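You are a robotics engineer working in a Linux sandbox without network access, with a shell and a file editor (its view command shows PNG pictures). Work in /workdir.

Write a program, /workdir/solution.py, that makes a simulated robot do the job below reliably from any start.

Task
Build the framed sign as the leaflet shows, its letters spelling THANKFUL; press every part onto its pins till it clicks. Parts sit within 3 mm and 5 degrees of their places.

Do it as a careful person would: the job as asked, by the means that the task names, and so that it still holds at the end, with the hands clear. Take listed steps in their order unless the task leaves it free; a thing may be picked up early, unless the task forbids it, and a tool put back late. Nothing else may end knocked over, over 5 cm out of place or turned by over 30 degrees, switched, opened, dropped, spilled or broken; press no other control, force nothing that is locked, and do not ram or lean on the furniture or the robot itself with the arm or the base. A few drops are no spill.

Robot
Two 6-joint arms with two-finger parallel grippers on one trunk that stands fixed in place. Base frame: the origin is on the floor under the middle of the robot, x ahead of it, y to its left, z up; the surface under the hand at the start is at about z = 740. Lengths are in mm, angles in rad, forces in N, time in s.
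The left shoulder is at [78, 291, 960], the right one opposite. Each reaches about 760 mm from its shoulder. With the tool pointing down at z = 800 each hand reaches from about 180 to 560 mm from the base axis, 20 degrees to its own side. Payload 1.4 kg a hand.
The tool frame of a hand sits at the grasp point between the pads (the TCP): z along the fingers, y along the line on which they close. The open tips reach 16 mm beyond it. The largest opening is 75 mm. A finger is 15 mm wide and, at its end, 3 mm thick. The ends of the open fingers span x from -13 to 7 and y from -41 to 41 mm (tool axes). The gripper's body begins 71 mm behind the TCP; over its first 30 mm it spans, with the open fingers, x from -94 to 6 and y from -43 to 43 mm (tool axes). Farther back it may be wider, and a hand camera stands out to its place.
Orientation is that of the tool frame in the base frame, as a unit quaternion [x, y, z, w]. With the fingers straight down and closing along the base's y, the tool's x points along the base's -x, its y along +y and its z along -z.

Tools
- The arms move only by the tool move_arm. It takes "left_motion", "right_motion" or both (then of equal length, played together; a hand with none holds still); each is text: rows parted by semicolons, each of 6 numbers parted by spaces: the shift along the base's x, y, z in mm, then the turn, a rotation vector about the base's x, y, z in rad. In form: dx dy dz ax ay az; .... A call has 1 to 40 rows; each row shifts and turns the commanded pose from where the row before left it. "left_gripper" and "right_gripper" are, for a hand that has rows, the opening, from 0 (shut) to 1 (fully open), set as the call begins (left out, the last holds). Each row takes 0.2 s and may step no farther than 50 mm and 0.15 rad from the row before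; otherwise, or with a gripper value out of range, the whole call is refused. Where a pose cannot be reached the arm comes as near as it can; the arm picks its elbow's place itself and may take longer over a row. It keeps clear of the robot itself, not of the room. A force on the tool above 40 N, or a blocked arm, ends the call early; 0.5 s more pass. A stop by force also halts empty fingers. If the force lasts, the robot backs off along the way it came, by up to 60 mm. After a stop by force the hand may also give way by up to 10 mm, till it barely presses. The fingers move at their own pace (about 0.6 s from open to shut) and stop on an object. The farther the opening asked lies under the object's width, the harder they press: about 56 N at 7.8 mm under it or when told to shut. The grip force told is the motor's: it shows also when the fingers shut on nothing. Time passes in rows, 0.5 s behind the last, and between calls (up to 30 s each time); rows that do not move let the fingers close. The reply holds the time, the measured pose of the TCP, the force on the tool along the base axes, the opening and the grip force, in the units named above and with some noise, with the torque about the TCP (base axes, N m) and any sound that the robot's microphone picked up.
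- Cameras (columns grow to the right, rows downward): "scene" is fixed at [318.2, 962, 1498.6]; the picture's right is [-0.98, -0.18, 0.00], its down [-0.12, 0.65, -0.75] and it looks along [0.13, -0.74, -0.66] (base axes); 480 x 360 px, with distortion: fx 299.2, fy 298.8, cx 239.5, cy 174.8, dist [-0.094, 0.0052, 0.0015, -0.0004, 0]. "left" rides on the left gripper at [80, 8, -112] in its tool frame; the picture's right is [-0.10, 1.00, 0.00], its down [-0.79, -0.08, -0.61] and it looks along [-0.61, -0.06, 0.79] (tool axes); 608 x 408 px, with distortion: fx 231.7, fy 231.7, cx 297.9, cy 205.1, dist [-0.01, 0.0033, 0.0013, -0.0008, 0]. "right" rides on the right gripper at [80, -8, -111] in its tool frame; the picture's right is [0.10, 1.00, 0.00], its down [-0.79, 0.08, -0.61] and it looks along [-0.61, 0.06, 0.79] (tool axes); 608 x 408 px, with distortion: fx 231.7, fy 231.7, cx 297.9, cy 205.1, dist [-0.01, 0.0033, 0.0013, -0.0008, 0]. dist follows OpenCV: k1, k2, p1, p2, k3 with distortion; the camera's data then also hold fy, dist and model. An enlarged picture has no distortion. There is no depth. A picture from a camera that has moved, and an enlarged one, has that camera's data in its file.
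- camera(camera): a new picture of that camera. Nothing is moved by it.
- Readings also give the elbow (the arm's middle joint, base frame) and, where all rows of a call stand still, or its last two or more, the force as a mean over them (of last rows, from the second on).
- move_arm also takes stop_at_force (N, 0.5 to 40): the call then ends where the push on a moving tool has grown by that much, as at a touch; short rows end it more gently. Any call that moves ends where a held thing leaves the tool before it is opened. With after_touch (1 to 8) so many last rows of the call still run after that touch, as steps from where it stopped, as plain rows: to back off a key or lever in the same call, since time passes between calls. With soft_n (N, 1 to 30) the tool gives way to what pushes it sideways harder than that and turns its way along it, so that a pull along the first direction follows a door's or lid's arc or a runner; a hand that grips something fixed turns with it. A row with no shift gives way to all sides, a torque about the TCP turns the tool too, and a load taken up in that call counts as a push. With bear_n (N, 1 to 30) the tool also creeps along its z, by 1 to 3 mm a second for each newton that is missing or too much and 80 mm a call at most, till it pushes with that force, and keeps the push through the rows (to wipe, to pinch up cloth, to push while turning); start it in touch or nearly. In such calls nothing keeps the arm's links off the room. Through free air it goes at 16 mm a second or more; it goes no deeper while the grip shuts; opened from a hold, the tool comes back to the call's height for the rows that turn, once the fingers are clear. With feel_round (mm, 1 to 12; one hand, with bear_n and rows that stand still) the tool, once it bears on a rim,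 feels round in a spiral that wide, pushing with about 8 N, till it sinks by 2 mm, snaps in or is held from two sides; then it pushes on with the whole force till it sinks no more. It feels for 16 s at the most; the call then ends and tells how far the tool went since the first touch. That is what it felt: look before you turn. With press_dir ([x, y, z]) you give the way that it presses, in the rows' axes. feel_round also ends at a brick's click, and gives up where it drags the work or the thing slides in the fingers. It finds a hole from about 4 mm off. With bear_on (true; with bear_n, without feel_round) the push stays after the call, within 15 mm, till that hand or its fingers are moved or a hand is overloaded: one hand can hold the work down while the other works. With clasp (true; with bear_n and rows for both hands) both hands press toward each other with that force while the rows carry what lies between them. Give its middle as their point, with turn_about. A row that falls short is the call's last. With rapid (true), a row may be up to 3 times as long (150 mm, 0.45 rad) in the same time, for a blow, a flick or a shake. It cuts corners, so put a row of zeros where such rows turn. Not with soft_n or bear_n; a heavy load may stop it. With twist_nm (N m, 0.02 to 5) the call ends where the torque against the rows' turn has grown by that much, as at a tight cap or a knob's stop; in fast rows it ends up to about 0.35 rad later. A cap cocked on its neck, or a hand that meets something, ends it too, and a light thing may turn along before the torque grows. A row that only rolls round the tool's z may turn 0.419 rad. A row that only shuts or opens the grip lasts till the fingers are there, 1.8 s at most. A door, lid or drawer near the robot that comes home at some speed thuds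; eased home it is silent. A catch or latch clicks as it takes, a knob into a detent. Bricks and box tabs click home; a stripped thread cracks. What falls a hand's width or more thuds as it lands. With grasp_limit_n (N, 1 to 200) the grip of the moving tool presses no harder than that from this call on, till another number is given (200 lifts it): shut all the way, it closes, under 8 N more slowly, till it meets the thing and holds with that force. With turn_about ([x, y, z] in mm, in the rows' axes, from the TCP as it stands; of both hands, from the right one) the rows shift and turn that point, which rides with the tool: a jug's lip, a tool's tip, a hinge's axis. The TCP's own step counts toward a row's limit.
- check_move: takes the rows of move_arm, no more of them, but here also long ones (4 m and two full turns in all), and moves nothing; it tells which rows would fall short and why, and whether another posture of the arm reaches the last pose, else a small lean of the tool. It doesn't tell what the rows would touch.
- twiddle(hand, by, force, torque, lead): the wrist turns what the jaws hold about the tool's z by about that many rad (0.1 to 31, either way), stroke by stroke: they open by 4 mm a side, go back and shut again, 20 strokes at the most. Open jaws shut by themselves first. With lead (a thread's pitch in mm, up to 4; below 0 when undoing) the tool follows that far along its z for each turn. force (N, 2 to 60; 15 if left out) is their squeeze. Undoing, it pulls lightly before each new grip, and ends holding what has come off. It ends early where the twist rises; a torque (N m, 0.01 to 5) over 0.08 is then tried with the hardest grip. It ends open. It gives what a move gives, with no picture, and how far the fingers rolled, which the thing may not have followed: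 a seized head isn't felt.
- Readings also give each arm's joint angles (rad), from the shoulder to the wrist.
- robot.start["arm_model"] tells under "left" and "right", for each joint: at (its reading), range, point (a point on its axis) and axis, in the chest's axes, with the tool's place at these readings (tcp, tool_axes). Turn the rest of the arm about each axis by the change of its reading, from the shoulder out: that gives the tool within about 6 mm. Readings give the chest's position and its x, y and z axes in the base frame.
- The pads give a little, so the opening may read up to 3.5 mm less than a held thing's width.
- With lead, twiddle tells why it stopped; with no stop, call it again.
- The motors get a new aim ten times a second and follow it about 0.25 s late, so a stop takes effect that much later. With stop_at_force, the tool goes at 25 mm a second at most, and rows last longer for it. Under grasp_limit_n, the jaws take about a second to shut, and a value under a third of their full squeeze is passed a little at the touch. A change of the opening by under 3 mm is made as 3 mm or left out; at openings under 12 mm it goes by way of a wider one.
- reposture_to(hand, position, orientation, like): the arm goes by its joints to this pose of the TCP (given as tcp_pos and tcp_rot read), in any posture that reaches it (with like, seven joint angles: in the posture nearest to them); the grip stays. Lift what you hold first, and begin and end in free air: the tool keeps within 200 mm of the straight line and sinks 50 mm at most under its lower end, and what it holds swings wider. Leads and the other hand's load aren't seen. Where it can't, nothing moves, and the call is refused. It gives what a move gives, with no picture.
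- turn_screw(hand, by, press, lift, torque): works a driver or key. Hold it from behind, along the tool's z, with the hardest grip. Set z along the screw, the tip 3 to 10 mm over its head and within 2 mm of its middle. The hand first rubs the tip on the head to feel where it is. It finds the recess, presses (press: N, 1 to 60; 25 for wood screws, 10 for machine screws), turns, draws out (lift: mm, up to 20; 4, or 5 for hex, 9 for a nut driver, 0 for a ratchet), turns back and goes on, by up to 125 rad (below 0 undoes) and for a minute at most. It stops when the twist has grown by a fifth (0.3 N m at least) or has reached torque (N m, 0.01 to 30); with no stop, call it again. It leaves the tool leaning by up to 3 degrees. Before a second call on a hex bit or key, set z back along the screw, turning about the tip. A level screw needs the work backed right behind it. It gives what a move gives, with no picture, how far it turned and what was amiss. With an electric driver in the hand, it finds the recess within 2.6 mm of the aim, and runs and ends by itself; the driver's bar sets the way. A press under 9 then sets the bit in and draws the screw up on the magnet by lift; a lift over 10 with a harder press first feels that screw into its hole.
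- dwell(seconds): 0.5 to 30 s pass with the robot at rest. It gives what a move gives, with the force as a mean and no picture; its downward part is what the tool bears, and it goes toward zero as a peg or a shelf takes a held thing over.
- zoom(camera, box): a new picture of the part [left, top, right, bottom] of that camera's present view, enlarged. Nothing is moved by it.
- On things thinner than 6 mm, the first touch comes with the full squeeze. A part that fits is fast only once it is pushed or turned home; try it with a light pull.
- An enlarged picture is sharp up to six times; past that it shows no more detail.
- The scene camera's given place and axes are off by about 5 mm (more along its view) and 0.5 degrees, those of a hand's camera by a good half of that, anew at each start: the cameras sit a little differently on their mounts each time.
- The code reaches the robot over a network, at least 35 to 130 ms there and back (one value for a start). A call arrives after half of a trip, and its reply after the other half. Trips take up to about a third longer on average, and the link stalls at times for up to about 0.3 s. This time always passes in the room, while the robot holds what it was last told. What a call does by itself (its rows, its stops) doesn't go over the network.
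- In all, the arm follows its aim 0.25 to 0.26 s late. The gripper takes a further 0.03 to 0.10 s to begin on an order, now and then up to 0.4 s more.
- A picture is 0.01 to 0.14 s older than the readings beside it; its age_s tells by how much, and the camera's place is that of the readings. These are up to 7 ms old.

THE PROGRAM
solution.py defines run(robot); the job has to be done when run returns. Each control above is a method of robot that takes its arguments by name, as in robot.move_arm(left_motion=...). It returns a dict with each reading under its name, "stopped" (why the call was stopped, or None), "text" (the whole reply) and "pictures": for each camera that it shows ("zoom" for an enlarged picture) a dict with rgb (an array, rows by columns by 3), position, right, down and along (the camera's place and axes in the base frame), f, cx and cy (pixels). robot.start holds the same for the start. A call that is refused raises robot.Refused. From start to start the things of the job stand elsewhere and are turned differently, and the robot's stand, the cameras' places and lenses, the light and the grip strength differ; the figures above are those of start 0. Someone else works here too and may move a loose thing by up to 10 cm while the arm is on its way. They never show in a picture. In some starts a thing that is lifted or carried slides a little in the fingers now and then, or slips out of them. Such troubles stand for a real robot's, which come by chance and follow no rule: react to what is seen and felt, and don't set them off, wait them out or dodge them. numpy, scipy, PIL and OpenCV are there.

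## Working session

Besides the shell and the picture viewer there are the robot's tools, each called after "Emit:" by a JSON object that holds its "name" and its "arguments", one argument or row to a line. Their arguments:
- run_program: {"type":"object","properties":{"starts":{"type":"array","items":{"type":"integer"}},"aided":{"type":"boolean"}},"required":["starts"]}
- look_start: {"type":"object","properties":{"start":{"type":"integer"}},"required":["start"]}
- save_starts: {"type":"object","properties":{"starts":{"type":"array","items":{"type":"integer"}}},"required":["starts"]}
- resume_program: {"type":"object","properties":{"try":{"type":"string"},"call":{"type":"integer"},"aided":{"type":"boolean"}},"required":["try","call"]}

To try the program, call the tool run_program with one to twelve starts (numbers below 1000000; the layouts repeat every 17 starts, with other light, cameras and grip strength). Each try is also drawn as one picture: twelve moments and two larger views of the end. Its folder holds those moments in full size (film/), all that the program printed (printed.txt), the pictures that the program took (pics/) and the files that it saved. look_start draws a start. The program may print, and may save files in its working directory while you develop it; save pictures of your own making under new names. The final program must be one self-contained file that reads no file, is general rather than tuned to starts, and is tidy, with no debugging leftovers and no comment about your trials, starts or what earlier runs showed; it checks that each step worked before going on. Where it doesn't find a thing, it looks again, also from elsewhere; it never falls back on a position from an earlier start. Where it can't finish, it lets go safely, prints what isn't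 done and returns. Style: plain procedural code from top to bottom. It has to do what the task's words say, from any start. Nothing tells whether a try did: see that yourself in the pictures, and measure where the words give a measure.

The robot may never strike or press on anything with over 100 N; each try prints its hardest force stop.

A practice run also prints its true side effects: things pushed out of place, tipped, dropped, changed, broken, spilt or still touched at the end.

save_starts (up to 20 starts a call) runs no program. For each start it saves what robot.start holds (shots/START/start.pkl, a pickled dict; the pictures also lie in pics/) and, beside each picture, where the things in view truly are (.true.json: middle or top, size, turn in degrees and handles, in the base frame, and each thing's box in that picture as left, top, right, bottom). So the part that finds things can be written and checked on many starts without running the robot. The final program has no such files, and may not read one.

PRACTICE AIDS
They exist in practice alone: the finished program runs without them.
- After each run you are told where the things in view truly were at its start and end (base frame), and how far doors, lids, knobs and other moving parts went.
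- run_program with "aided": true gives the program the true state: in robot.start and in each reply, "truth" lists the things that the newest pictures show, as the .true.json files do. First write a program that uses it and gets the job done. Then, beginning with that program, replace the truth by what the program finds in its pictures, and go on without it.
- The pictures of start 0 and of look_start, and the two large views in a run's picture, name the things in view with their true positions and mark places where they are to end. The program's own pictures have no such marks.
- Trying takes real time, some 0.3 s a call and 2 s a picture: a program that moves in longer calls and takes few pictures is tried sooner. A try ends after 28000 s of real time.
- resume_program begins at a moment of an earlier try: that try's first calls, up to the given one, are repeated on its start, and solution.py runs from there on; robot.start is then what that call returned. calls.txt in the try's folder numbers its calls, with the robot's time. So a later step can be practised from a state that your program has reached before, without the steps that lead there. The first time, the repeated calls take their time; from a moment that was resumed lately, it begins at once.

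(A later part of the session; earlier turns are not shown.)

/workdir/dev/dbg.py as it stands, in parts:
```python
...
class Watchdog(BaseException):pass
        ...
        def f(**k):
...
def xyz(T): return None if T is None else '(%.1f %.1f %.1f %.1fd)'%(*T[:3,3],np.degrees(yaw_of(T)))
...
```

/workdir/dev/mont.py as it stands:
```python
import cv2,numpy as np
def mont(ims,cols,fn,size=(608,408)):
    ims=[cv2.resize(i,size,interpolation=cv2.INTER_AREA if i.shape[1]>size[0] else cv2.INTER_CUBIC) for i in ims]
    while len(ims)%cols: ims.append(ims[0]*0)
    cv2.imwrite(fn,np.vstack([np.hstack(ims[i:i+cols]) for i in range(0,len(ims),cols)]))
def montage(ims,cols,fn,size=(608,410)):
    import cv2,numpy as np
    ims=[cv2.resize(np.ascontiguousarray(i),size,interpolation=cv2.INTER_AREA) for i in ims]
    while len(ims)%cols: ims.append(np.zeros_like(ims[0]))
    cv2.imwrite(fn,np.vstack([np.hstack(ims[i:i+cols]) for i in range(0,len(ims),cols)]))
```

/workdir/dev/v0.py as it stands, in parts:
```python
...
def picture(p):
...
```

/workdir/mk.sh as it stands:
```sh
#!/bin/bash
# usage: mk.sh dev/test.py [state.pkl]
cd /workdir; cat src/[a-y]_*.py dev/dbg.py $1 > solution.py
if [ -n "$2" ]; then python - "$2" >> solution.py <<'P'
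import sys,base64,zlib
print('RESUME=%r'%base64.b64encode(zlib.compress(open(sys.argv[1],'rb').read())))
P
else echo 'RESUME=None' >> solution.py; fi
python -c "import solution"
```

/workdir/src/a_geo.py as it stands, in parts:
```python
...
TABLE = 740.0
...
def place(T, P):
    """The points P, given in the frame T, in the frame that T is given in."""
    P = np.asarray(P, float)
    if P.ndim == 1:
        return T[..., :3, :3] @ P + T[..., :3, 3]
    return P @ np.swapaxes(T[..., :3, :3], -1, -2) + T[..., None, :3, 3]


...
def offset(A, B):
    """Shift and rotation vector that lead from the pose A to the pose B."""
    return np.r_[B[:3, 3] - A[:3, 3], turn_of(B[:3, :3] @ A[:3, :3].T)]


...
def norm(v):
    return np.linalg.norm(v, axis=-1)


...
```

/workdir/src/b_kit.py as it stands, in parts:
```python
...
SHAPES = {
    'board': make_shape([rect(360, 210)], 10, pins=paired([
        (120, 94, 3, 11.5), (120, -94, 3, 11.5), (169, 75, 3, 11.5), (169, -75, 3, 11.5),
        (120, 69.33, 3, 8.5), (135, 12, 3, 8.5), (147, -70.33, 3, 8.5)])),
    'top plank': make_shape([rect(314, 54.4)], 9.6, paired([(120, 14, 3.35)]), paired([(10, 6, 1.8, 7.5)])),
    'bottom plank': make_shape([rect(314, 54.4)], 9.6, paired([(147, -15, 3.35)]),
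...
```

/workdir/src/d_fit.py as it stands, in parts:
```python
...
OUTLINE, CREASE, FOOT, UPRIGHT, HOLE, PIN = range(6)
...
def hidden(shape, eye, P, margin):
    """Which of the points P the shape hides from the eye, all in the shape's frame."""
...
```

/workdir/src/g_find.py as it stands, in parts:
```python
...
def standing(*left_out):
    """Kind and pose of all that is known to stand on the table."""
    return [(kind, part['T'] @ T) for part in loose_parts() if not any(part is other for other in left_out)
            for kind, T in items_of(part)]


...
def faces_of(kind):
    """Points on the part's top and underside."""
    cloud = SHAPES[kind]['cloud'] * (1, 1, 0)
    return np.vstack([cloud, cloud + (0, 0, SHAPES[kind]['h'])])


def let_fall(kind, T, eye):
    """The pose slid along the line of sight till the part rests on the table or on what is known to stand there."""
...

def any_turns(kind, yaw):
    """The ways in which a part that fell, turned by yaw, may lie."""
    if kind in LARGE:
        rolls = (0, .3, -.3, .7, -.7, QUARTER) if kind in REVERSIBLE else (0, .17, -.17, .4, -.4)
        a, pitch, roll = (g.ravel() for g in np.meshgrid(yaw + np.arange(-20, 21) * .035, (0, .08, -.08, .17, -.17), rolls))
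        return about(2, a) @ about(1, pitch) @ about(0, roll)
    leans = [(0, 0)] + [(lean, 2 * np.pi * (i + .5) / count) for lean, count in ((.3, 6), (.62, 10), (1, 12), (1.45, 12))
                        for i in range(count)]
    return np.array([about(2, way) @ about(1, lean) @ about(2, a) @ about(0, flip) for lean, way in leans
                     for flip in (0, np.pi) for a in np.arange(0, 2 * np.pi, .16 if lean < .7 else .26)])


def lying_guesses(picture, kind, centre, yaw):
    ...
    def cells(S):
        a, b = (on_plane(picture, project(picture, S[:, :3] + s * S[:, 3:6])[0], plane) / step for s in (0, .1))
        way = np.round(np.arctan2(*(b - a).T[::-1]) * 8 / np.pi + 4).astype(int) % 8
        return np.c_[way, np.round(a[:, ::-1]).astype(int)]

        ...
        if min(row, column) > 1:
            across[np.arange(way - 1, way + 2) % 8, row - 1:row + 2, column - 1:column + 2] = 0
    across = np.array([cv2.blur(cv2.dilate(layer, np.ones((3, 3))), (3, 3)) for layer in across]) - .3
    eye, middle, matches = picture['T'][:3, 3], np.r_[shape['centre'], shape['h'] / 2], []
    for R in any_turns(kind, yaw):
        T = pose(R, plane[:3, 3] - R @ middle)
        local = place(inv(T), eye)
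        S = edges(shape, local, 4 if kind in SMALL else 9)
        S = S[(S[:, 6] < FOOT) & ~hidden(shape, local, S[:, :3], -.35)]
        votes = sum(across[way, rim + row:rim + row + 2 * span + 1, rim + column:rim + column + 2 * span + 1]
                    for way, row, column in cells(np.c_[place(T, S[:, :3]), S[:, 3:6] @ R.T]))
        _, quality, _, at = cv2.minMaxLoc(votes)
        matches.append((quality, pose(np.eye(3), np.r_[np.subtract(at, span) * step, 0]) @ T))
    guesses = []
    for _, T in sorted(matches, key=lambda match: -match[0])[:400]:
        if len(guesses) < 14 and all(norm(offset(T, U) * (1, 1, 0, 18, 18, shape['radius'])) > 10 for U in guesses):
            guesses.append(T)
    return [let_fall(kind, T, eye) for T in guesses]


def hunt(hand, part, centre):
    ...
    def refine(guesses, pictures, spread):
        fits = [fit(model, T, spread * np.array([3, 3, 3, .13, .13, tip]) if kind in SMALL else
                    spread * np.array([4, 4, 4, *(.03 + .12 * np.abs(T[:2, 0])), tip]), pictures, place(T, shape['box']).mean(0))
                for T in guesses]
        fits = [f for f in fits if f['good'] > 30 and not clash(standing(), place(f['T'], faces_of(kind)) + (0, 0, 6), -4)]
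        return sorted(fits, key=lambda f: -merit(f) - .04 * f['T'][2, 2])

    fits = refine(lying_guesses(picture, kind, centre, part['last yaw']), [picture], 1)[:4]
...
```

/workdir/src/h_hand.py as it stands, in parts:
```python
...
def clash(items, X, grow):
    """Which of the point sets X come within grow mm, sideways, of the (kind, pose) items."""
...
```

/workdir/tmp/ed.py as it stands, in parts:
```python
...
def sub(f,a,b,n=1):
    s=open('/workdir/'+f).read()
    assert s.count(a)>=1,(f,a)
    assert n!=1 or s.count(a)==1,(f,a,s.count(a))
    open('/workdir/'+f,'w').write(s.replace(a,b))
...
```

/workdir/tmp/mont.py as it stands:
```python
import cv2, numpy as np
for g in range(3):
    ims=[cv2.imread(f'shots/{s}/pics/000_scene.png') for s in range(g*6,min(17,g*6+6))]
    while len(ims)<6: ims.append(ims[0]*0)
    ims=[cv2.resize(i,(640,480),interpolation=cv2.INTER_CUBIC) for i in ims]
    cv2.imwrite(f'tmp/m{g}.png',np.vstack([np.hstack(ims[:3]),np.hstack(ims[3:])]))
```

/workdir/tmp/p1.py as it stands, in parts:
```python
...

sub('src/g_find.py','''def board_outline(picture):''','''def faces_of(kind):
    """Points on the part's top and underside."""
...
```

```bash
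cd /workdir; cat src/j_act.py src/k_run.py
```

```text
# ---------------------------------------------------------------- handling

STIFFNESS = np.array([250, 300, 250, 13, 13, 8])
# How far above its seat a part first meets its pins or its neighbours.
ENTRY = {'top plank': 8.5, 'bottom plank': 8.5, 'word plank': 10.0, 'long rail': 11.5, 'short rail': 11.5}


def nudge(hand, d, step=10.0, **options):
    """Shift and turn the command by d."""
    command = arms[hand]['command']
    return send(hand, in_rows([command, moved(command, np.r_[d, 0, 0, 0][:6], command[:3, 3])], step), **options)


def approach(hand, T, step=10.0, **options):
    """Move the command by what the tool lacks to the true pose T, which makes up for the arm's lag."""
    return nudge(hand, offset(arms[hand]['read'], read_pose(hand, T)), step, **options)


def line_up(hand, T, tolerance, span=20.0):
    """Come down to T slowly, again and again, each time trimmed by the last miss; span weighs the turn."""
    trim = np.zeros(6)
    for _ in range(5):
        goal = read_pose(hand, moved(T, trim, T[:3, 3]))
        above = raised(goal, 5)
        if send(hand, in_rows([arms[hand]['command'], above], 10) + in_rows([above, goal], 2.6))['stopped']:
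            break
        miss = offset(tool_pose(hand), T)
        if norm(miss[:2]) + span * abs(miss[5]) < tolerance and abs(miss[2]) < 1.5:
            break
        trim += .75 * np.clip(miss, -6, 6)


def relax(hand):
    send(hand, in_rows([arms[hand]['command'], arms[hand]['read']], 10))


def push(hand, force, idle):
    """Lead the joints so far beyond where they are that the tool pushes straight down; idle is their lead in free air."""
    read = arms[hand]['read']
    q = joints(hand, read)[0]
    nominal, lever = chain(hand, q)
    goal = chain(hand, q + idle - force * lever * .3 / STIFFNESS)[0] @ inv(nominal) @ read
    return send(hand, in_rows([arms[hand]['command'], goal], 3))


def clicks():
    return sum(sound.count('snap') - sound.count('pop') for sound in heard)


def way_out(T):
    """The most upward direction in which the pads slide off what lies between them."""
    up = (0, 0, 1) - T[2, 1] * T[:3, 1]
    return up / norm(up)


def backed_off(T, distance):
    return pose(np.eye(3), distance * way_out(T)) @ T


def let_go(hand, gap):
    set_gap(hand, gap)
    nudge(hand, 38 * way_out(arms[hand]['read']))


def holding(hand, width):
    return max(width - 6, 1.5) < arms[hand]['gap'] < width + 4


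def locate(hand, part, spread):
    """Measure the part from where the hand is; if it is not there, forget its place."""
    found = None if part['T'] is None else measure(hand, part, spread)
    if found is None:
        forget(part)
        return False
    part['T'] = found['T']
    return True


def grab(hand, part, grasp):
    """Shut the fingers on the part; false if it was not where it should be or was missed."""
    planned, G = part['T'], grasp['G']
    bring(hand, hover(hand, backed_off(planned @ G, 25), 20), gap=grasp['opening'])
    take_stock(hand)
    if not locate(hand, part, 5):
        return False
    if norm(offset(planned, part['T']) * (1, 1, 0, 0, 0, 60)) > 9:
        cost, blocked = grip_costs(hand, part, part['T'], one_of(grasp, None))
        if cost[0] > DIRECT_LIMIT or blocked.any():
            return False
    approach(hand, backed_off(part['T'] @ G, 21))
    if not locate(hand, part, 1.5):
        nudge(hand, (0, 0, 25))
        return False
    goal = part['T'] @ G
    approach(hand, backed_off(goal, 6), 8)
    for _ in range(3):
        approach(hand, goal, 4)
        miss = offset(tool_pose(hand), goal)
        if norm(miss[:2]) < 2 and -1.6 < miss[2] < .8:
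            break
    if abs(miss[2]) < 3.5:
        set_gap(hand, 0)
    if holding(hand, grasp['width']):
        return True
    let_go(hand, grasp['opening'])
    forget(part)
    return False


def pick_up(hand, part, grasp):
    """Lift the part. Gives the load: the part, its pose in the tool frame, its width, and where it came from."""
    if not grab(hand, part, grasp):
        return None
    load = dict(part=part, held=inv(grasp['G']), width=grasp['width'], origin=levelled(part['T']))
    forget(part)
    nudge(hand, (0, 0, 28))
    return load if still_held(hand, load) else None


def note_fall(part, T):
    part.update({'last': T[:3, 3], 'last yaw': yaw_of(T), 'fell': True})


def still_held(hand, load):
    """Whether the fingers still hold the load; if not, it is to be looked for below them."""
    if holding(hand, load['width']):
        return True
    note_fall(load['part'], tool_pose(hand) @ load['held'])
    let_go(hand, load['width'] + 6)
    return False


def carry_to(hand, load, T):
    """Bring the held part to the pose T."""
    bring(hand, T @ inv(load['held']), load=place(load['held'], SHAPES[load['part']['kind']]['cloud']))
    return still_held(hand, load)


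def load_pictures(hand, load, target):
    """An enlarged picture of the held part with its target, and a wide one."""
    kind, tool = load['part']['kind'], tool_pose(hand)
    if kind in SMALL:
        points = np.vstack([place(target, SHAPES[kind]['box'] * 1.6), place(tool @ load['held'], SHAPES[kind]['box'])])
    else:
        points = place(tool, [(x, y, 20) for x in (-70, 85) for y in (-55, 55)])
    return [shoot(hand, points), shoot(hand)]


def measure_load(hand, load, pictures):
    """Find how the part sits in the fingers, where it may have slid; flat sides stay flush with the pads."""
    kind, fits = load['part']['kind'], []
    from_tool = [dict(picture, T=arms[hand]['mount']) for picture in pictures]
    for shift, spin in ((1.5, .02), (4, .08), (10, .25)):
        spread = [shift] * 3 + [spin] * 3 if kind in SMALL else [shift, .8, shift, .012, spin, .012]
        fits.append(fit(solid([(kind, EYE)]), load['held'], spread, from_tool, np.zeros(3)))
        if certain(fits[-1]):
            break
    found = max(fits, key=merit)
    if convincing(found):
        load['held'] = found['T']
    return convincing(found)


def measure_board(hand, load, seat, pictures, spreads):
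    """Find the board in the pictures that show the held part over its seat."""
    board = parts[0]
    model = solid(items_of(board), standing(board) + [(load['part']['kind'], tool_pose(hand) @ load['held'])])
    for spread in spreads:
        found = fit(model, board['T'], [spread] * 3 + [.003 * spread] * 3, pictures, (board['T'] @ seat)[:3, 3])
        if convincing(found):
            board['T'] = found['T']
            return True
    return False


def put_down(hand, load, spot):
    """Set the held part down at the spot; where that leans, the part settles by itself and is to be looked for."""
    part, upright = load['part'], spot[2, 2] > .999 and spot[2, 3] < TABLE + 3
    if not carry_to(hand, load, raised(spot, 35)):
        return False
    if upright:
        measure_load(hand, load, load_pictures(hand, load, spot))
    goal = spot @ inv(load['held'])
    approach(hand, raised(goal, 8))
    approach(hand, raised(goal, -2 * upright), 4)
    if not still_held(hand, load):
        return False
    T = tool_pose(hand) @ load['held']
    if upright:
        part.update(T=levelled(T), fell=False)
    else:
        note_fall(part, T)
    relax(hand)
    let_go(hand, load['width'] + 6)
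    return True


def press_home(hand, drop, height_of):
    """Go down by drop, then push harder and harder till the part clicks; give up early if it stands high."""
    before = clicks()
    idle = joints(hand, arms[hand]['command'])[0] - joints(hand, arms[hand]['read'])[0]
    nudge(hand, (0, 0, -drop), 3)
    for force in (3, 8, 12, 16, 20, 24, 28):
        if push(hand, force, idle)['stopped'] or clicks() > before or height_of() > 4.8 or arms[hand]['force'][2] > 29:
            break
    push(hand, 0, idle)
    return clicks() > before


def press_with_fingertips(hand, part):
    """Click a part home that lies on its pins."""
    shape, upright = SHAPES[part['kind']], tool_pose(hand)[:3, :3]
    holes = shape['holes'][:, :2]
    spots = [(38, 0), (-38, 0), (90, 0), (-90, 0)] if part['kind'] in LARGE else [holes.mean(0), *holes, holes.mean(0)]
    for x, y in spots:
        top = place(parts[0]['T'] @ part['seat'], (x, y, shape['h']))
        T = pose(upright, top - upright @ (4, 0, TIP))
        if (part['kind'] in LARGE or depth_in(shape, np.array([x, y])) > 2) and margin(hand, raised(T, 25)) > 2:
            go_straight(hand, raised(T, 25), gap=0)
            set_gap(hand, 0)
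            line_up(hand, raised(T, 5), 1.5)
            clicked = press_home(hand, 5, lambda: 0)
            go_straight(hand, raised(T, 30), 8)
            if clicked:
                return True
    return False


def insert(hand, load, seat):
    """Set the held part on its pins and press it home. False if it had to be put back or was lost."""
    board, part = parts[0], load['part']
    shape, entry = SHAPES[part['kind']], ENTRY.get(part['kind'], 7.5)
    outward = seat[:3, 3] * (1, 1, 0) / max(norm(seat[:2, 3]), 1) * part['kind'].endswith('rail')

    def over_seat(height, aside=np.zeros(3)):
        return board['T'] @ pose(np.eye(3), aside + (0, 0, height)) @ seat

    def height_now():
        T = inv(board['T'] @ seat) @ tool_pose(hand) @ load['held']
        return place(T, shape['box'][:4] * .7)[:, 2].max()

    def look(spreads):
        pictures = load_pictures(hand, load, over_seat(0))
        return measure_load(hand, load, pictures) and measure_board(hand, load, seat, pictures, spreads) \
            and margin(hand, over_seat(entry) @ inv(load['held'])) > -1

    if not carry_to(hand, load, over_seat(50, 4 * outward)):
        return False
    seen = look((4, 9))
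    for aside in np.array([(0, 0, 0), (0, 0, 0), (1.2, 0, 0), (-1.2, 0, 0), (0, .8, 0), (0, -.8, 0)]):
        if seen:
            approach(hand, over_seat(entry + 10, aside + 1.5 * outward) @ inv(load['held']), 5)
            seen = holding(hand, load['width']) and look((1, 3))
        if not seen:
            break
        line_up(hand, over_seat(entry + 2.5, aside + .3 * outward) @ inv(load['held']), .6, shape['radius'] * .5)
        before = clicks()
        if not holding(hand, load['width']):
            break
        if press_home(hand, entry + 2.5, height_now) or holding(hand, load['width']) and height_now() < 3.5:
            let_go(hand, load['width'] + 6)
            part['seat'] = seat
            part['clicked'] = clicks() > before or press_with_fingertips(hand, part)
            return True
        go_straight(hand, over_seat(entry + 20) @ inv(load['held']), 6)
    if still_held(hand, load):
        nudge(hand, (0, 0, 25))
        put_down(hand, load, load['origin'])
        if not seen:
            forget(board)
    return False


def rake(hand, part, hook, way):
    """Draw the part along the table with the shut fingers behind it."""
    planned = part['T']
    bring(hand, hover(hand, planned @ hook, 35), gap=0)
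    take_stock(hand)
    if not locate(hand, part, 5) or norm(offset(planned, part['T']) * (1, 1, 0, 0, 0, 60)) > 14:
        return False
    start = pulled_in(hand, (part['T'] @ hook)[None])[0]
    way = way * min(1, (90 if part['kind'] in SMALL else 150) / norm(way))
    for height in (12, 4, 0):
        approach(hand, raised(start, height), 8)
    approach(hand, pose(np.eye(3), way * (1 + 8 / norm(way)) - (0, 0, 2)) @ start)
    gone = offset(start, tool_pose(hand))[:3] * (1, 1, 0)
    go_straight(hand, pose(np.eye(3), (0, 0, 12) - 5 * way / norm(way)) @ tool_pose(hand))
    nudge(hand, (0, 0, 35))
    before = levelled(part['T'])
    part['T'] = pose(np.eye(3), gone * (1 - 5 / max(norm(gone), 5))) @ before
    return not locate(hand, part, 9) or norm(part['T'][:2, 3] - before[:2, 3]) > 12


def slide_board(holds, path):
    """Take the board in both hands, ease it off the table and lead it along the path."""
    board, gripping = parts[0], []
    for hand, hold in holds.items():
        if board['T'] is not None and grab(hand, board, hold):
            gripping.append(hand)
            arms[hand]['stays'] = True
    if len(gripping) == 2:
        lifts = np.r_[2, 4, np.full(len(path), 4), 2, 0]
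        motion = raised(path[[0, 0, *range(len(path)), -1, -1]], lifts) @ inv(path[0])
        play({hand: read_pose(hand, motion @ true_pose(hand, arms[hand]['command'])) for hand in HANDS})
        middle = np.mean([offset(path[-1] @ hold['G'], tool_pose(hand)) for hand, hold in holds.items()], 0)
        board['T'] = levelled(moved(path[-1], middle, path[-1][:3, 3]))
    for hand in gripping:
        let_go(hand, holds[hand]['opening'])
        arms[hand]['stays'] = False
    if len(gripping) == 2:
        locate(gripping[-1], board, 6)
    return len(gripping) == 2


# ---------------------------------------------------------------- the job

def first_in_the_way(plan, fixed):
    return parts[np.where(plan['blocked'], clearing_costs(fixed), np.inf).argmin()]


def make_way(part, keep_free, fixed):
    """One step toward a better place for the part: clear a neighbour away, rake it nearer, or carry it elsewhere."""
    seating = seating_by_hand(part['kind'], open_seats(part['kind'])[0])
    if fixed or part['askew']:
        seating = dict.fromkeys(HANDS, np.inf)
    grasps = grasps_of(part)
    plan, done = plan_access(part, grasps, seating, fixed), False
    if plan['cost'] < 500 and plan['blocked'].any():
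        done = len(fixed) < 5 and make_way(first_in_the_way(plan, fixed), np.vstack([keep_free, plan['room']]), fixed + [part])
    elif plan['cost'] < 500 and plan['way'] is not None:
        done = rake(plan['hand'], part, plan['hook'], plan['way'])
    elif plan['cost'] < 500:
        plan = plan_carry(part, grasps, keep_free)
        load = pick_up(plan['hand'], part, plan['grasp']) if plan['cost'] < np.inf else None
        done = load is not None and put_down(plan['hand'], load, plan['spot'])
    part['failures'] += not done
    return done


def board_room():
    """Points over the board's home and a margin round it, where nothing is to be set down."""
    return place(board_home(), SHAPES['board']['cloud'] * (1.1, 1.2, 1))


def move_board():
    """One step toward having the board at home."""
    plan = plan_slide()
    if plan['blocked'].any():
        done = make_way(first_in_the_way(plan, []), np.vstack([board_room(), plan['room']]), [parts[0]])
    else:
        done = len(plan['path']) > 1 and slide_board(plan['holds'], plan['path'])
    parts[0]['failures'] += not done


def work_on(step):
    """Fit the parts of one of the leaflet's steps; false if that did not succeed."""
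    for _ in range(25 + 12 * len(step)):
        seats = [(kind, seat) for kind, seat in step if any(seat is T for T in open_seats(kind))]
        if not seats:
            return True
        for part in loose_parts():
            if not part['askew']:
                part['T'] = levelled(part['T'])
        find_missing()
        choices = [(part, seat) for kind, seat in seats for part in loose_parts() if part['kind'] == kind]
        if parts[0]['T'] is None or not choices:
            return False
        askew = [part for part in loose_parts() if part['askew']]
        if askew:
            make_way(askew[0], board_room(), [])
            continue
        if not board_at_home() and parts[0]['failures'] < 8:
            move_board()
            continue
        plan = min((plan_direct(*choice) for choice in choices), key=lambda p: p['cost'])
        if plan['cost'] < DIRECT_LIMIT:
            load = pick_up(plan['hand'], plan['part'], plan['grasp'])
            plan['part']['failures'] += load is None or not insert(plan['hand'], load, plan['seat'])
        else:
            part = min(choices, key=lambda c: distance_to_shoulder(c[0]['T']) + 40 * c[0]['failures'])[0]
            make_way(part, board_room(), [])
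    return False


def build(the_robot):
    if get_ready(the_robot):
        for step in STEPS:
            if not work_on(step):
                break
    for hand in HANDS:
        park(hand)
    undone = [part['kind'] for part in parts[1:] if not part['clicked']]
    print('Not done: ' + ', '.join(undone) if undone else 'The sign is built.')
```

```bash
cd /workdir; cat dev/dbg.py dev/full.py dev/mock.py dev/replay.py; cat dev/tr.sh; cat tmp/d.py tmp/ed.py
```

```text
# ================================================================ development aids
import pickle, time, traceback, types
np.set_printoptions(precision=2, suppress=True, linewidth=200)
LOG=[];DB={'n':0,'t':0.,'t0':time.time(),'truth':{},'lines':[]}
LIMITS=[400,700]
class Watchdog(BaseException):pass
def say(*a):
    DB['lines'].append('%d t%.0f '%(DB['n'],DB['t'])+' '.join(('%.2f'%v if isinstance(v,float) else str(v)) for v in a))
    open('trace.txt','a').write(DB['lines'][-1]+'\n')
def spy(real):
    def method(n):
        def f(**k):
            if DB['n']>LIMITS[0] or time.time()-DB['t0']>LIMITS[1]:raise Watchdog()
            r=getattr(real,n)(**k);DB['n']+=1;DB['t']=r.get('t',DB['t'])
            r2=dict(r);r2['pictures']={a:{**p,'rgb':cv2.imencode('.jpg',p['rgb'][:,:,::-1],[1,97,cv2.IMWRITE_JPEG_SAMPLING_FACTOR,cv2.IMWRITE_JPEG_SAMPLING_FACTOR_444])[1]} for a,p in r['pictures'].items()}
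            LOG.append((n,k,r2))
            if 'truth' in r:DB['truth']=r['truth']
            if n!='zoom':
                extra=[l for l in r['text'].split('\n') if not l.startswith(('t:','left_','right_','chest','truth','stops so far','left joints allow','right joints allow')) and l.strip()]
                if extra: say('   >>',' | '.join(extra)[:330])
            return r
        return f
    LOG.append(('start',{},{k:v for k,v in real.start.items()}))
    return types.SimpleNamespace(start=real.start,Refused=real.Refused,**{n:method(n) for n in ('move_arm','zoom','dwell','camera','check_move')})
def watch(name,fmt):
    f=globals()[name]
    def g(*a,**k):
        r=f(*a,**k)
        try:say(name,*fmt(r,*a,**k))
        except Exception as e:say(name,'fmt error',repr(e))
        return r
    globals()[name]=g
def xyz(T): return None if T is None else '(%.1f %.1f %.1f %.1fd)'%(*T[:3,3],np.degrees(yaw_of(T)))
def six(d): return '[%.2f %.2f %.2f | %.2f %.2f %.2f]'%(*d[:3],*np.degrees(d[3:]))
def fs(f): return ('none',) if f is None else (f.get('kind',''),xyz(f['T']),'s%.2f m%.2f n%d'%(f['score'],f['marks'],f['count']),'lead %.2f'%f['lead'] if 'lead' in f else '')
def overlay(name,picture,items,others=()):
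    im=np.ascontiguousarray((255*(picture['pixels'][:,:,::-1]/255)**.7).astype(np.uint8));im[picture['mask']]//=2
    S=solid(items,others)(EYE,picture,5.)
    for u,kd in zip(project(picture,S[:,:3])[0],S[:,6]):
        cv2.circle(im,tuple(np.round(u*16).astype(int)),11,[(0,0,255),(0,255,0),(255,0,255),(0,255,255),(0,128,255),(255,255,0)][int(kd)],-1,cv2.LINE_AA,4)
    cv2.imwrite('o%04d_%s.jpg'%(DB['n'],name),im)
def state(): return dict(parts=parts,arms=arms,table_seen=table_seen,sightings=sightings)
def dump():
    pickle.dump(LOG,open('log.pkl','wb'));pickle.dump(state(),open('state.pkl','wb'))
def guarded(f,real):
    try:f(spy(real))
    except (Exception,Watchdog):
        tb=traceback.format_exc();open('tb.txt','w').write(tb);say(tb[-60:] if 'Watchdog' in tb[-40:] else tb[-700:]);print(DB['lines'][-1])
    dump();print('real %.0f s'%(time.time()-DB['t0']))
def checkpoint():
    pickle.dump(state(),open('ck%04d.pkl'%DB['n'],'wb'))
def resume(r):
    global robot
    import base64,zlib
    robot=r;s=pickle.loads(zlib.decompress(base64.b64decode(RESUME)))
    for p in s['parts']:p.setdefault('fell',False);p.setdefault('askew',False);p.setdefault('last yaw',0)
    parts[:]=s['parts'];arms.update(s['arms']);sightings[:]=s['sightings'];table_seen[:]=s['table_seen']
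    if 'left_tcp_pos' in r.start:take_readings(r.start)
def find(kind): return [p for p in parts if p['kind']==kind][0]
def rd(hand,what=''):
    a=arms[hand];say(what,'true',xyz(tool_pose(hand)),'lag',six(offset(a['command'],a['read'])),'F',a['force'],'gap %.1f'%a['gap'])
def nm(p): return p['kind']
def wrapb(name,before):
    f=globals()[name]
    def g(*a,**k):
        before(*a,**k);return f(*a,**k)
    globals()[name]=g
def er(f): return (f['error']*(1,1,1,57,57,57)) if f and 'error' in f else ''
FITS=[]
_fit=fit
def fit(*a,**k):
    r=_fit(*a,**k);FITS.append((r,a[1],a[3]));del FITS[:-5];return r
def lastfit(name,items,save=False):
    r,guess,pics=FITS[-1]
    if save:overlay(name,pics[0],[(k,r['T']@T) for k,T in items])
    return (*fs(r),'mk',r['marked'],six(offset(guess,r['T'])),er(r))
watch('calibrate_mount',lambda r,h:(h,r,six(offset(arms[h]['told mount'],arms[h]['mount']))))
watch('best_fit',lambda r,*a:fs(r))
watch('take_stock',lambda r,h:(h,[nm(p) for p in missing()],[b.round().astype(int).tolist() for b in r[1]]))
watch('measure',lambda r,h,p,s:(nm(p),r is not None,*lastfit('measure',items_of(p),r is None)))
watch('measure_load',lambda r,h,l,pics:(r,*lastfit('load',[(nm(l['part']),EYE)],not r),'gap %.1f'%arms[h]['gap']))
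watch('measure_board',lambda r,h,l,seat,pics,sp:(r,*lastfit('board',items_of(parts[0]),not r),'rel',six(offset(EYE,inv(parts[0]['T']@seat)@tool_pose(h)@l['held']))))
watch('grab',lambda r,h,p,g:(nm(p),r,'gap %.1f of %.1f'%(arms[h]['gap'],g['width']),six(offset(p['T']@g['G'],tool_pose(h))) if p['T'] is not None else ''))
CUR={}
def rel(h):
    l=CUR.get('load');return six(offset(EYE,inv(parts[0]['T']@CUR['seat'])@tool_pose(h)@l['held'])) if l else ''
watch('push',lambda r,h,F,i:(F,rel(h),arms[h]['force']))
watch('line_up',lambda r,h,T,*a:(six(offset(T,tool_pose(h))),))
watch('press_with_fingertips',lambda r,h,p:(r,))
watch('still_held',lambda r,h,l:(r,'gap %.1f'%arms[h]['gap'])) if 0 else 0
wrapb('insert',lambda h,l,s:CUR.update(load=l,seat=s))
SUM=[]
def summ(s):SUM.append(s);return s
watch('insert',lambda r,h,l,s:(summ(nm(l['part']).upper()+('' if r and l['part']['clicked'] else '?' if r else '!')),))
watch('put_down',lambda r,h,l,s:(summ('c:'+nm(l['part'])+'!'*(not r)),xyz(s),xyz(l['part']['T'])))
watch('pick_up',lambda r,h,p,g:(summ('nopick:'+nm(p)) if r is None else 'ok',))
watch('rake',lambda r,h,p,hook,way:(summ('r:'+nm(p)+'!'*(not r)),xyz(p['T'])))
watch('slide_board',lambda r,holds,path:(summ('slide'+'!'*(not r)),xyz(path[-1]),xyz(parts[0]['T'])))
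wrapb('rake',lambda h,p,hook,way:say('== RAKE',h,nm(p),xyz(p['T']),'tilt %.2f'%np.arccos(-hook[2,2]),xyz(hook),way))
wrapb('pick_up',lambda h,p,g:say('== PICK',h,nm(p),xyz(p['T']),xyz(g['G']),'tilt %.2f'%np.arccos(-g['G'][2,2]),'up %.2f release %.2f z%.0f open %.0f'%(np.arccos(min(p['T'][2,2],1)),np.arccos(min(g['release'][2,2],1)),g['release'][2,3],g['opening']-g['width']) if p['askew'] else ''))
wrapb('slide_board',lambda holds,path:say('== SLIDE',[xyz(h['G'])+' t%.1f'%np.arccos(-h['G'][2,2]) for h in holds.values()],xyz(path[0]),xyz(path[-1])))
wrapb('board_at_home',lambda:None)
_fm=find_missing
def find_missing(*a):
    r=_fm(*a);checkpoint();return r
def hunted(r,h,p,c):
    f,g,pics=FITS[-1]
    overlay('hunt',pics[0],[(nm(p),p['T'] if p['T'] is not None else f['T'])],standing(p))
    if p['T'] is not None and p['askew']:summ('askew%.0f'%np.degrees(np.arccos(min(p['T'][2,2],1))))
    return nm(p),xyz(p['T']),p['askew'],'up %.2f'%np.arccos(min(p['T'][2,2],1)) if p['T'] is not None else '',[('%.2f'%f['score'],'%.2f'%f['marks'],'%.1f'%np.arccos(min(f['T'][2,2],1))) for f,_,_ in FITS[-4:]]
watch('hunt',hunted)
def main(r):
    if RESUME is None:build(r)
    else:
        resume(r)
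        for p in parts:p.setdefault('clicked',False);p.setdefault('failures',0)
        globals()['get_ready']=lambda r:True
        build(r)
def run(r):
    guarded(main,r);print(' '.join(SUM).replace(' plank','').replace(' rail','R').replace(' sprig','S'))
"""Planner alone, with actions that always work."""
import sys,time;sys.path.insert(0,'/workdir/dev')
from replay import *
import solution as S
np.set_printoptions(precision=1,suppress=True)
def draw(name):
    im=cv2.resize(np.uint8(S.table_seen)*40+20,None,fx=5,fy=5,interpolation=cv2.INTER_NEAREST);im=cv2.cvtColor(im,cv2.COLOR_GRAY2BGR)
    for k,T in S.standing():
        P=S.place(T,np.c_[S.SHAPES[k]['loops'][0],0*S.SHAPES[k]['loops'][0][:,0]])[:,:2]-S.MAP_LOW
        cv2.polylines(im,[P.astype(np.int32)],True,(0,255,255),2)
    im=im[100:1700,:800].transpose(1,0,2)[::-1,::-1].copy();cv2.putText(im,name,(10,50),0,1.6,(255,255,255),3);return im
def go(run,verbose=False,jitter=0):
    restore(run);log=[];ims=[draw(run)]
    for p in S.parts:
        p.update(clicked=False,failures=0);S.mark_table(S.place(p['T'],S.SHAPES[p['kind']]['cloud'])[:,:2])
    def note(s):
        log.append(s)
        if verbose:print('  ',s);ims.append(draw(s))
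    def pick_up(hand,part,g):
        T=part['T'];part['T']=None;return dict(part=part,origin=T,g=g)
    def put_down(hand,load,spot):
        load['part']['T']=spot;note('c:'+load['part']['kind']+(' %s %s>%s'%(hand,S.xyz(load['origin']),S.xyz(spot)) if verbose else ''));return True
    def insert(hand,load,seat):
        load['part'].update(seat=seat,clicked=True);note(load['part']['kind'].upper()+(' '+hand if verbose else ''));return True
    def rake(hand,part,hook,way):
        way=way*min(1,(90 if part['kind'] in S.SMALL else 150)/S.norm(way))
        part['T']=S.pose(np.eye(3),way)@part['T']@S.flat(0,0,S.chance.normal()*(.3 if part['kind'] in S.SMALL else .05),0)
        note('r:%s %d t%.1f'%(part['kind'],S.norm(way),np.arccos(-hook[2,2]))+(' %s %s'%(hand,way) if verbose else ''));return True
    def slide(holds,path):
        S.parts[0]['T']=path[-1];note('slide '+S.xyz(path[-1])+(' %s'%[S.xyz(h['G']) for h in holds.values()] if verbose else ''));return True
    S.pick_up,S.put_down,S.insert,S.rake,S.slide_board=pick_up,put_down,insert,rake,slide
    S.find_missing=lambda *a:True
    t=time.time();ok=all(S.work_on(step) for step in S.STEPS)
    print(run,ok,'%.0fs'%(time.time()-t),'carries',sum(l[:2]=='c:' for l in log),'rakes',sum(l[:2]=='r:' for l in log),'fail',[(p['kind'],p['failures']) for p in S.parts if p['failures']])
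    if not verbose:print('    ',', '.join(log))
    return ims+[draw('end')]
if __name__=='__main__':
    import glob
    from mont import montage
    v=len(sys.argv)==2;ims=[]
    for s in sys.argv[1:]:
        run=[r for r in sorted(glob.glob('/workdir/runs/*_start%s/*.pkl'%s),key=lambda r:(-int(r.split('/')[-2][:3]),r)) if 'log' not in r and r.split('/')[-2][:3]>='012' and all(p['T'] is not None and p['seat'] is None for p in pickle.load(open(r,'rb'))['parts'])]
        if not run:print(s,'no state');continue
        run=run[0][14:]
        r=go(run,v);ims+=r if v else [r[0],r[-1]]
    montage(ims[:24],4,'/workdir/tmp/m.png',(440,220))
"""Replay a logged run offline against the current code (valid while the same calls are made)."""
import pickle,cv2,types,numpy as np
def load(run):
    L=pickle.load(open('/workdir/runs/%s/log.pkl'%run,'rb'))
    return L
def dec(r):
    r=dict(r);r['pictures']={a:{**p,'rgb':(cv2.imdecode(p['rgb'],1)[:,:,::-1].copy() if p['rgb'].ndim<3 else p['rgb'])} for a,p in r['pictures'].items()};return r
def img(L,n):
    return list(dec(L[n][2])['pictures'].values())[0]['rgb'][:,:,::-1]
import sys;sys.path.insert(0,'/workdir')
import solution as S
def restore(run):
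    s=pickle.load(open('/workdir/runs/'+(run if '/' in run else run+'/state.pkl'),'rb'));run=run.split('/')[0]
    for p in s['parts']:p.setdefault('fell',False);p.setdefault('askew',False);p.setdefault('last yaw',0)
    S.parts[:]=s['parts'];S.arms.update(s['arms']);S.sightings[:]=s['sightings'];S.table_seen[:]=s['table_seen']
    S.say=lambda *a:print(*[('%.2f'%v if isinstance(v,float) else v) for v in a])
    return load(run)
def pic(L,n):
    name,k,r=L[n];hand=k['camera'];d=dec(r)['pictures']['zoom']
    gap=[L[i][2][hand+'_finger_gap'] for i in range(n) if hand+'_finger_gap' in L[i][2]][-1]
    cam=S.camera_pose(d)
    return S.aim(dict(hand=hand,pixels=d['rgb'].astype(np.float32),f=d['f'],c=np.array([d['cx'],d['cy']]),read=cam@S.inv(S.arms[hand]['told mount']),gap=gap))
def over(picture,items,others=(),scale=1):
    im=np.ascontiguousarray((255*(picture['pixels'][:,:,::-1]/255)**.7).astype(np.uint8));im[picture['mask']]=(im[picture['mask']]*.7).astype(np.uint8)
    im=cv2.resize(im,None,fx=scale,fy=scale,interpolation=cv2.INTER_CUBIC)
    E=S.solid(items,others)(S.EYE,picture,5.)
    for u,kd in zip(S.project(picture,E[:,:3])[0],E[:,6]):
        cv2.circle(im,tuple(np.round(((u+.5)*scale-.5)*16).astype(int)),11,[(0,0,255),(0,255,0),(255,0,255),(0,255,255),(0,128,255),(255,255,0)][int(kd)],-1,cv2.LINE_AA,4)
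    return im
class Stop(BaseException):pass
def fake(run,upto):
    L=load(run);st={'n':0}
    def method(name):
        def f(**k):
            st['n']+=1
            if st['n']>upto:raise Stop()
            assert L[st['n']][0]==name,(st['n'],name,L[st['n']][0])
            S.DB['n']=st['n']
            return dec(L[st['n']][2])
        return f
    S.say=lambda *a:print(S.DB['n'],*[('%.2f'%v if isinstance(v,float) else v) for v in a])
    return L,types.SimpleNamespace(start=L[0][2],Refused=ValueError,**{n:method(n) for n in('move_arm','zoom','dwell','camera')})
#!/bin/bash
# usage: tr.sh run from to
awk -v a=$2 -v b=$3 '$1>=a && $1<=b' /workdir/runs/$1/trace.txt | sed -E 's/ \|? ?stops so far: [0-9]+, the hardest at [0-9]+ N//' | grep -v -e '>>$' -e best_fit -e 'pick_up ok' -e 'take_stock [a-z]* \[\] \[\]' | sed -E 's/ t[0-9]+ / /; s/measure_/m_/; s/True +//; s/ +/ /g' | awk -v full=$4 '{ if(full=="") sub(/\] \[[0-9. ]+\]/,"]"); print}' | cut -c1-170
import sys,glob,time;sys.path.insert(0,'dev')
from replay import *
from mont import montage
L=restore('023_start0');part=[p for p in S.parts if p['kind']=='long rail' and p['seat'] is None][0];part['last yaw']=np.radians(-150)
ims=[]
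for n in (390,394,398):
    while L[n][0]!='zoom':n+=1
    P=pic(L,n);t=time.time();G=S.lying_guesses(P,'long rail',part['last'],part['last yaw']);print(n,time.time()-t,part['last'],[S.xyz(T)+'%.1f'%np.arccos(T[2,2]) for T in G[:5]])
    ims.append(over(P,[('long rail',G[0])]))
montage(ims,2,'tmp/m.png',(608,410))
import re
def sub(f,a,b,n=1):
    s=open('/workdir/'+f).read()
    assert s.count(a)>=1,(f,a)
    assert n!=1 or s.count(a)==1,(f,a,s.count(a))
    open('/workdir/'+f,'w').write(s.replace(a,b))
def setdef(f,name,new):
    s=open('/workdir/'+f).read()
    m=re.search(r'^def %s\(.*?(?=^\S|\Z)'%name,s[:],re.S|re.M)
    assert m,name
    start=m.start();m2=re.compile(r'^\S',re.M).search(s,s.index('\n',start)+1)
    end=m2.start() if m2 else len(s)
    open('/workdir/'+f,'w').write(s[:start]+(new.strip('\n')+('\n\n\n' if m2 else '\n') if new else '')+s[end:])
```

View /workdir/tmp/m.png

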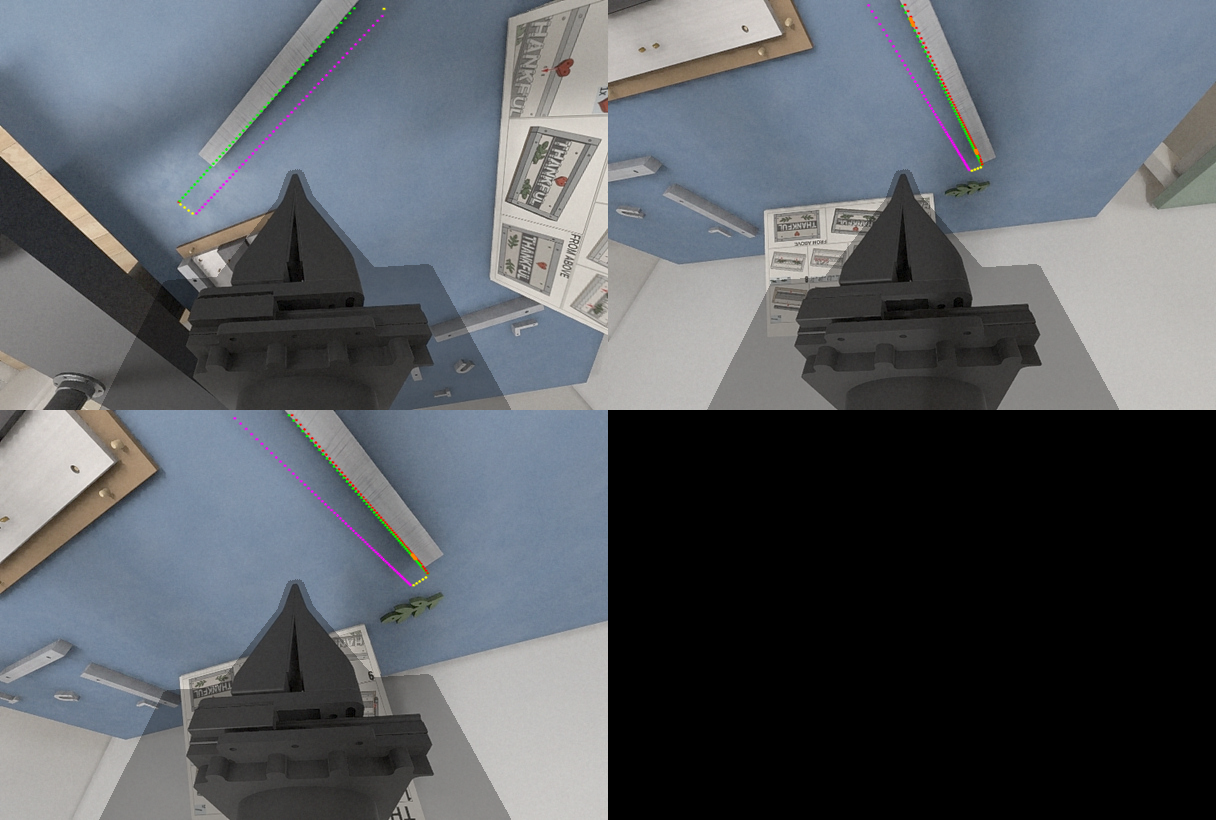

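```bash
cd /workdir; cat > tmp/e.py <<'E'
from ed import *
sub('src/g_find.py',"""        S = S[(S[:, 6] < FOOT) & ~hidden(shape, local, S[:, :3], -.35)]
        votes = sum(across[way, rim + row:rim + row + 2 * span + 1, rim + column:rim + column + 2 * span + 1]
                    for way, row, column in cells(np.c_[place(T, S[:, :3]), S[:, 3:6] @ R.T]))
""","""        S = S[(S[:, 6] < HOLE) & ~hidden(shape, local, S[:, :3], -.35)]
        facing = abs(local[2] - middle[2]) / norm(local - middle)
        weights = np.where(S[:, 6] < FOOT, 1, 1 - .6 * facing) * np.where(S[:, 6] == CREASE, min(3 * facing, 1), 1)
        votes = sum(weight * across[way, rim + row:rim + row + 2 * span + 1, rim + column:rim + column + 2 * span + 1]
                    for weight, (way, row, column) in zip(weights.tolist(), cells(np.c_[place(T, S[:, :3]), S[:, 3:6] @ R.T])))
""")
E
(cd tmp; python e.py); (cat dev/full.py; echo "LIMITS[:]=[1300,3000]") > tmp/t.py; ./mk.sh tmp/t.py; python tmp/d.py; dev/tr.sh 023_start0 370 400
```

```text
390 2.046358346939087 [521.18 255.41 798.03] ['(515.6 306.7 769.4 -158.0d)0.3', '(514.5 300.1 777.0 -158.0d)1.6', '(514.1 314.3 766.6 -158.0d)0.2', '(522.6 318.9 752.5 -158.0d)0.1', '(465.1 289.2 755.8 -160.0d)0.3']
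394 2.1925442218780518 [521.18 255.41 798.03] ['(526.1 317.2 769.7 -162.0d)0.3', '(533.7 312.6 777.3 -160.0d)1.6', '(522.3 323.2 766.6 -162.0d)0.2', '(525.2 315.7 755.8 -160.0d)0.3', '(527.3 308.5 763.4 -160.0d)1.6']
398 2.0732171535491943 [521.18 255.41 798.03] ['(529.9 313.7 769.7 -162.0d)0.3', '(536.1 308.8 777.3 -162.0d)1.6', '(525.7 319.5 766.6 -162.0d)0.2', '(526.0 311.7 755.8 -160.0d)0.3', '(531.3 306.5 763.4 -160.0d)1.6']
370 push 4 [-1.66 1.48 0.90 | 0.16 -0.00 0.32] [-1.7 3.2 5. ]
371 push 9 [-2.37 1.76 0.15 | 0.15 -0.17 0.39] [ 0.6 -1.7 12.5]
372 >> heard: snap
372 push 13 [-2.65 1.79 -1.66 | -0.10 -0.24 0.36] [-2.1 -0.2 15.5]
375 insert LONG RAIL
375 == PICK left long rail (437.6 464.8 740.0 94.2d) (-62.4 0.0 30.1 180.0d) tilt 0.20
379 measure long rail (438.6 464.0 740.5 93.9d) s0.93 m0.94 n466 mk 32 [0.97 -0.75 0.51 | 0.08 0.02 -0.27]
382 measure long rail (438.8 463.8 740.1 93.9d) s1.00 m0.88 n405 mk 16 [0.29 -0.26 -0.39 | 0.03 0.01 -0.01]
385 grab long rail gap 21.3 of 21.8 [0.18 -0.98 0.40 | 0.19 -0.15 0.22]
387 >> stopped in row 19 (left hand): the held thing left the tool; the commanded pose is now the measured one
388 insert LONG RAIL!
392 take_stock left ['long rail'] [[504, 310, 11744, 0], [818, 69, 133427, 1]]
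396 take_stock left ['long rail'] [[794, 254, 844, 0], [518, 316, 11506, 0], [703, 716, 12540, 1], [803, -24, 22316, 1]]
```

```bash
cd /workdir; cat >> tmp/d.py <<'E'
for k,T in S.standing():print(k,S.xyz(T),end='; ')
E
python tmp/d.py | tail -1;  dev/tr.sh 023_start0 400 500 | cut -c1-120
```

```text
board (330.1 -37.5 740.0 -90.2d); top plank (385.5 -37.7 750.0 -90.2d); bottom plank (274.8 -37.3 750.0 -90.2d); word plank (330.1 -37.5 750.0 -90.2d); long rail (236.1 -37.1 750.0 -90.2d); short rail (548.1 -346.4 740.0 89.6d); short rail (716.0 -266.9 740.0 9.6d); T (598.4 -600.3 740.0 -89.4d); H (379.0 -343.7 740.0 124.1d); A (416.6 -285.9 740.0 -167.1d); N (210.9 -278.1 740.0 138.7d); K (317.3 -289.4 740.0 109.0d); F (377.8 -410.4 740.0 156.9d); U (666.3 -472.0 740.0 -35.9d); L (804.7 -349.2 740.0 -86.7d); left sprig (763.9 339.9 740.0 105.8d); right sprig (272.4 -395.2 740.0 -165.4d); heart (355.7 -553.0 740.0 134.9d); 401 take_stock left ['long rail'] [[763, -75, 2177, 0], [817, 233, 3499, 1], [554, 326, 11022, 0]]
405 take_stock left ['long rail'] [[522, 317, 10901, 0], [667, 717, 15522, 1], [805, 17, 29080, 1]]
409 take_stock left ['long rail'] [[669, 373, 1987, 0], [804, 70, 41336, 1]]
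414 take_stock right ['long rail'] [[778, -85, 8987, 1]]
417 take_stock left ['long rail'] [[810, 63, 58356, 1]]
421 take_stock left ['long rail'] [[609, 714, 8378, 1]]
427 take_stock right ['long rail'] [[448, 302, 5810, 0], [805, -27, 41168, 1]]
430 take_stock left ['long rail'] [[789, 61, 28780, 1]]
434 take_stock left ['long rail'] [[454, 715, 35002, 1]]
439 take_stock left ['long rail'] [[759, 706, 2840, 1], [502, 308, 11448, 0]]
445 take_stock left ['long rail'] [[489, 298, 13430, 0], [400, 716, 27101, 1], [806, 99, 35788, 1]]
447 take_stock left ['long rail'] [[649, 714, 5187, 1], [255, 716, 7115, 1], [606, 344, 16217, 0]]
452 take_stock right ['long rail'] [[780, -60, 23140, 1]]
455 take_stock right ['long rail'] [[435, 297, 10943, 0], [529, -748, 79135, 1]]
459 take_stock right ['long rail'] [[453, 312, 18638, 0]]
461 take_stock right ['long rail'] [[802, -66, 27093, 1], [446, -763, 99928, 1]]
463 take_stock right ['long rail'] [[671, -721, 5453, 0], [264, -770, 32869, 1]]
470 take_stock left ['long rail'] [[817, 714, 5155, 1], [806, 245, 10425, 0], [513, 317, 13118, 0]]
474 take_stock left ['long rail'] [[537, 318, 15490, 0], [825, 159, 34646, 1]]
478 take_stock left ['long rail'] [[487, 295, 19959, 0]]
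481 take_stock right ['long rail'] [[598, -773, 42267, 1]]
484 take_stock right ['long rail'] [[642, 376, 10622, 0], [811, 31, 46471, 1]]
487 take_stock left ['long rail'] [[675, 377, 895, 0], [790, 50, 25019, 1]]
492 take_stock left ['long rail'] [[823, 230, 6957, 1], [519, 313, 13757, 0]]
494 take_stock left ['long rail'] [[608, 355, 18114, 0], [819, 145, 28728, 1]]
498 take_stock left ['long rail'] [[534, 319, 10261, 0], [647, 714, 16982, 1], [805, 69, 28427, 1]]
```

```bash
cd /workdir; cat > tmp/e.py <<'E'
from ed import *
sub('src/g_find.py',"""def any_turns(""",'''def supported(kind, T):
    """Whether the part could stay as it lies, on the table and on what is known to stand there."""
    shape, X = SHAPES[kind], place(T, faces_of(kind))
    lower = X - (0, 0, 3 + shape['radius'] / 30)
    touching = (lower[:, 2] < TABLE) | clash(standing(), lower[:, None], 5)
    middle = place(T, np.r_[shape['centre'], shape['h'] / 2])
    return touching.any() and cv2.pointPolygonTest(cv2.convexHull(np.float32(X[touching, :2])), middle[:2], True) > -3


def any_turns(''')
sub('src/g_find.py',"""    for _, T in sorted(matches, key=lambda match: -match[0])[:400]:
        if len(guesses) < 14 and all(norm(offset(T, U) * (1, 1, 0, 18, 18, shape['radius'])) > 10 for U in guesses):
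            guesses.append(T)
    return [let_fall(kind, T, eye) for T in guesses]
""","""    for T in (let_fall(kind, T, eye) for _, T in sorted(matches, key=lambda match: -match[0])[:400] if len(guesses) < 14):
        if supported(kind, T) and all(norm(offset(T, U) * (1, 1, 0, 18, 18, shape['radius'])) > 10 for U in guesses):
            guesses.append(T)
    return guesses
""")
sub('src/g_find.py',"""        fits = [f for f in fits if f['good'] > 30 and not clash(standing(), place(f['T'], faces_of(kind)) + (0, 0, 6), -4)]
""","""        fits = [f for f in fits if f['good'] > 30 and not clash(standing(), place(f['T'], faces_of(kind)) + (0, 0, 6), -4)
                and supported(kind, let_fall(kind, f['T'], picture['T'][:3, 3]))]
""")
E
(cd tmp; python e.py);  ./mk.sh tmp/t.py; python tmp/d.py | head -3
```

```text
390 4.743667364120483 [521.18 255.41 798.03] ['(524.6 311.3 743.2 -160.0d)0.3', '(529.7 307.8 750.9 -160.0d)1.6', '(525.5 321.6 740.0 -158.0d)0.0', '(449.1 278.6 750.9 -162.0d)1.6', '(481.1 303.8 740.0 -162.0d)0.0']
394 4.542574167251587 [521.18 255.41 798.03] ['(518.1 311.4 743.2 -158.0d)0.3', '(523.6 306.0 750.9 -158.0d)1.6', '(575.2 333.3 743.2 -160.0d)0.3', '(518.2 319.6 740.0 -160.0d)0.0', '(562.8 320.3 747.0 -158.0d)0.7']
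398 4.685124397277832 [521.18 255.41 798.03] ['(610.4 342.1 743.2 -160.0d)0.3', '(596.0 330.3 750.9 -160.0d)1.6', '(527.1 303.7 750.9 -158.0d)1.6', '(517.5 315.1 740.0 -158.0d)0.0', '(599.8 346.2 740.0 -160.0d)0.0']
```

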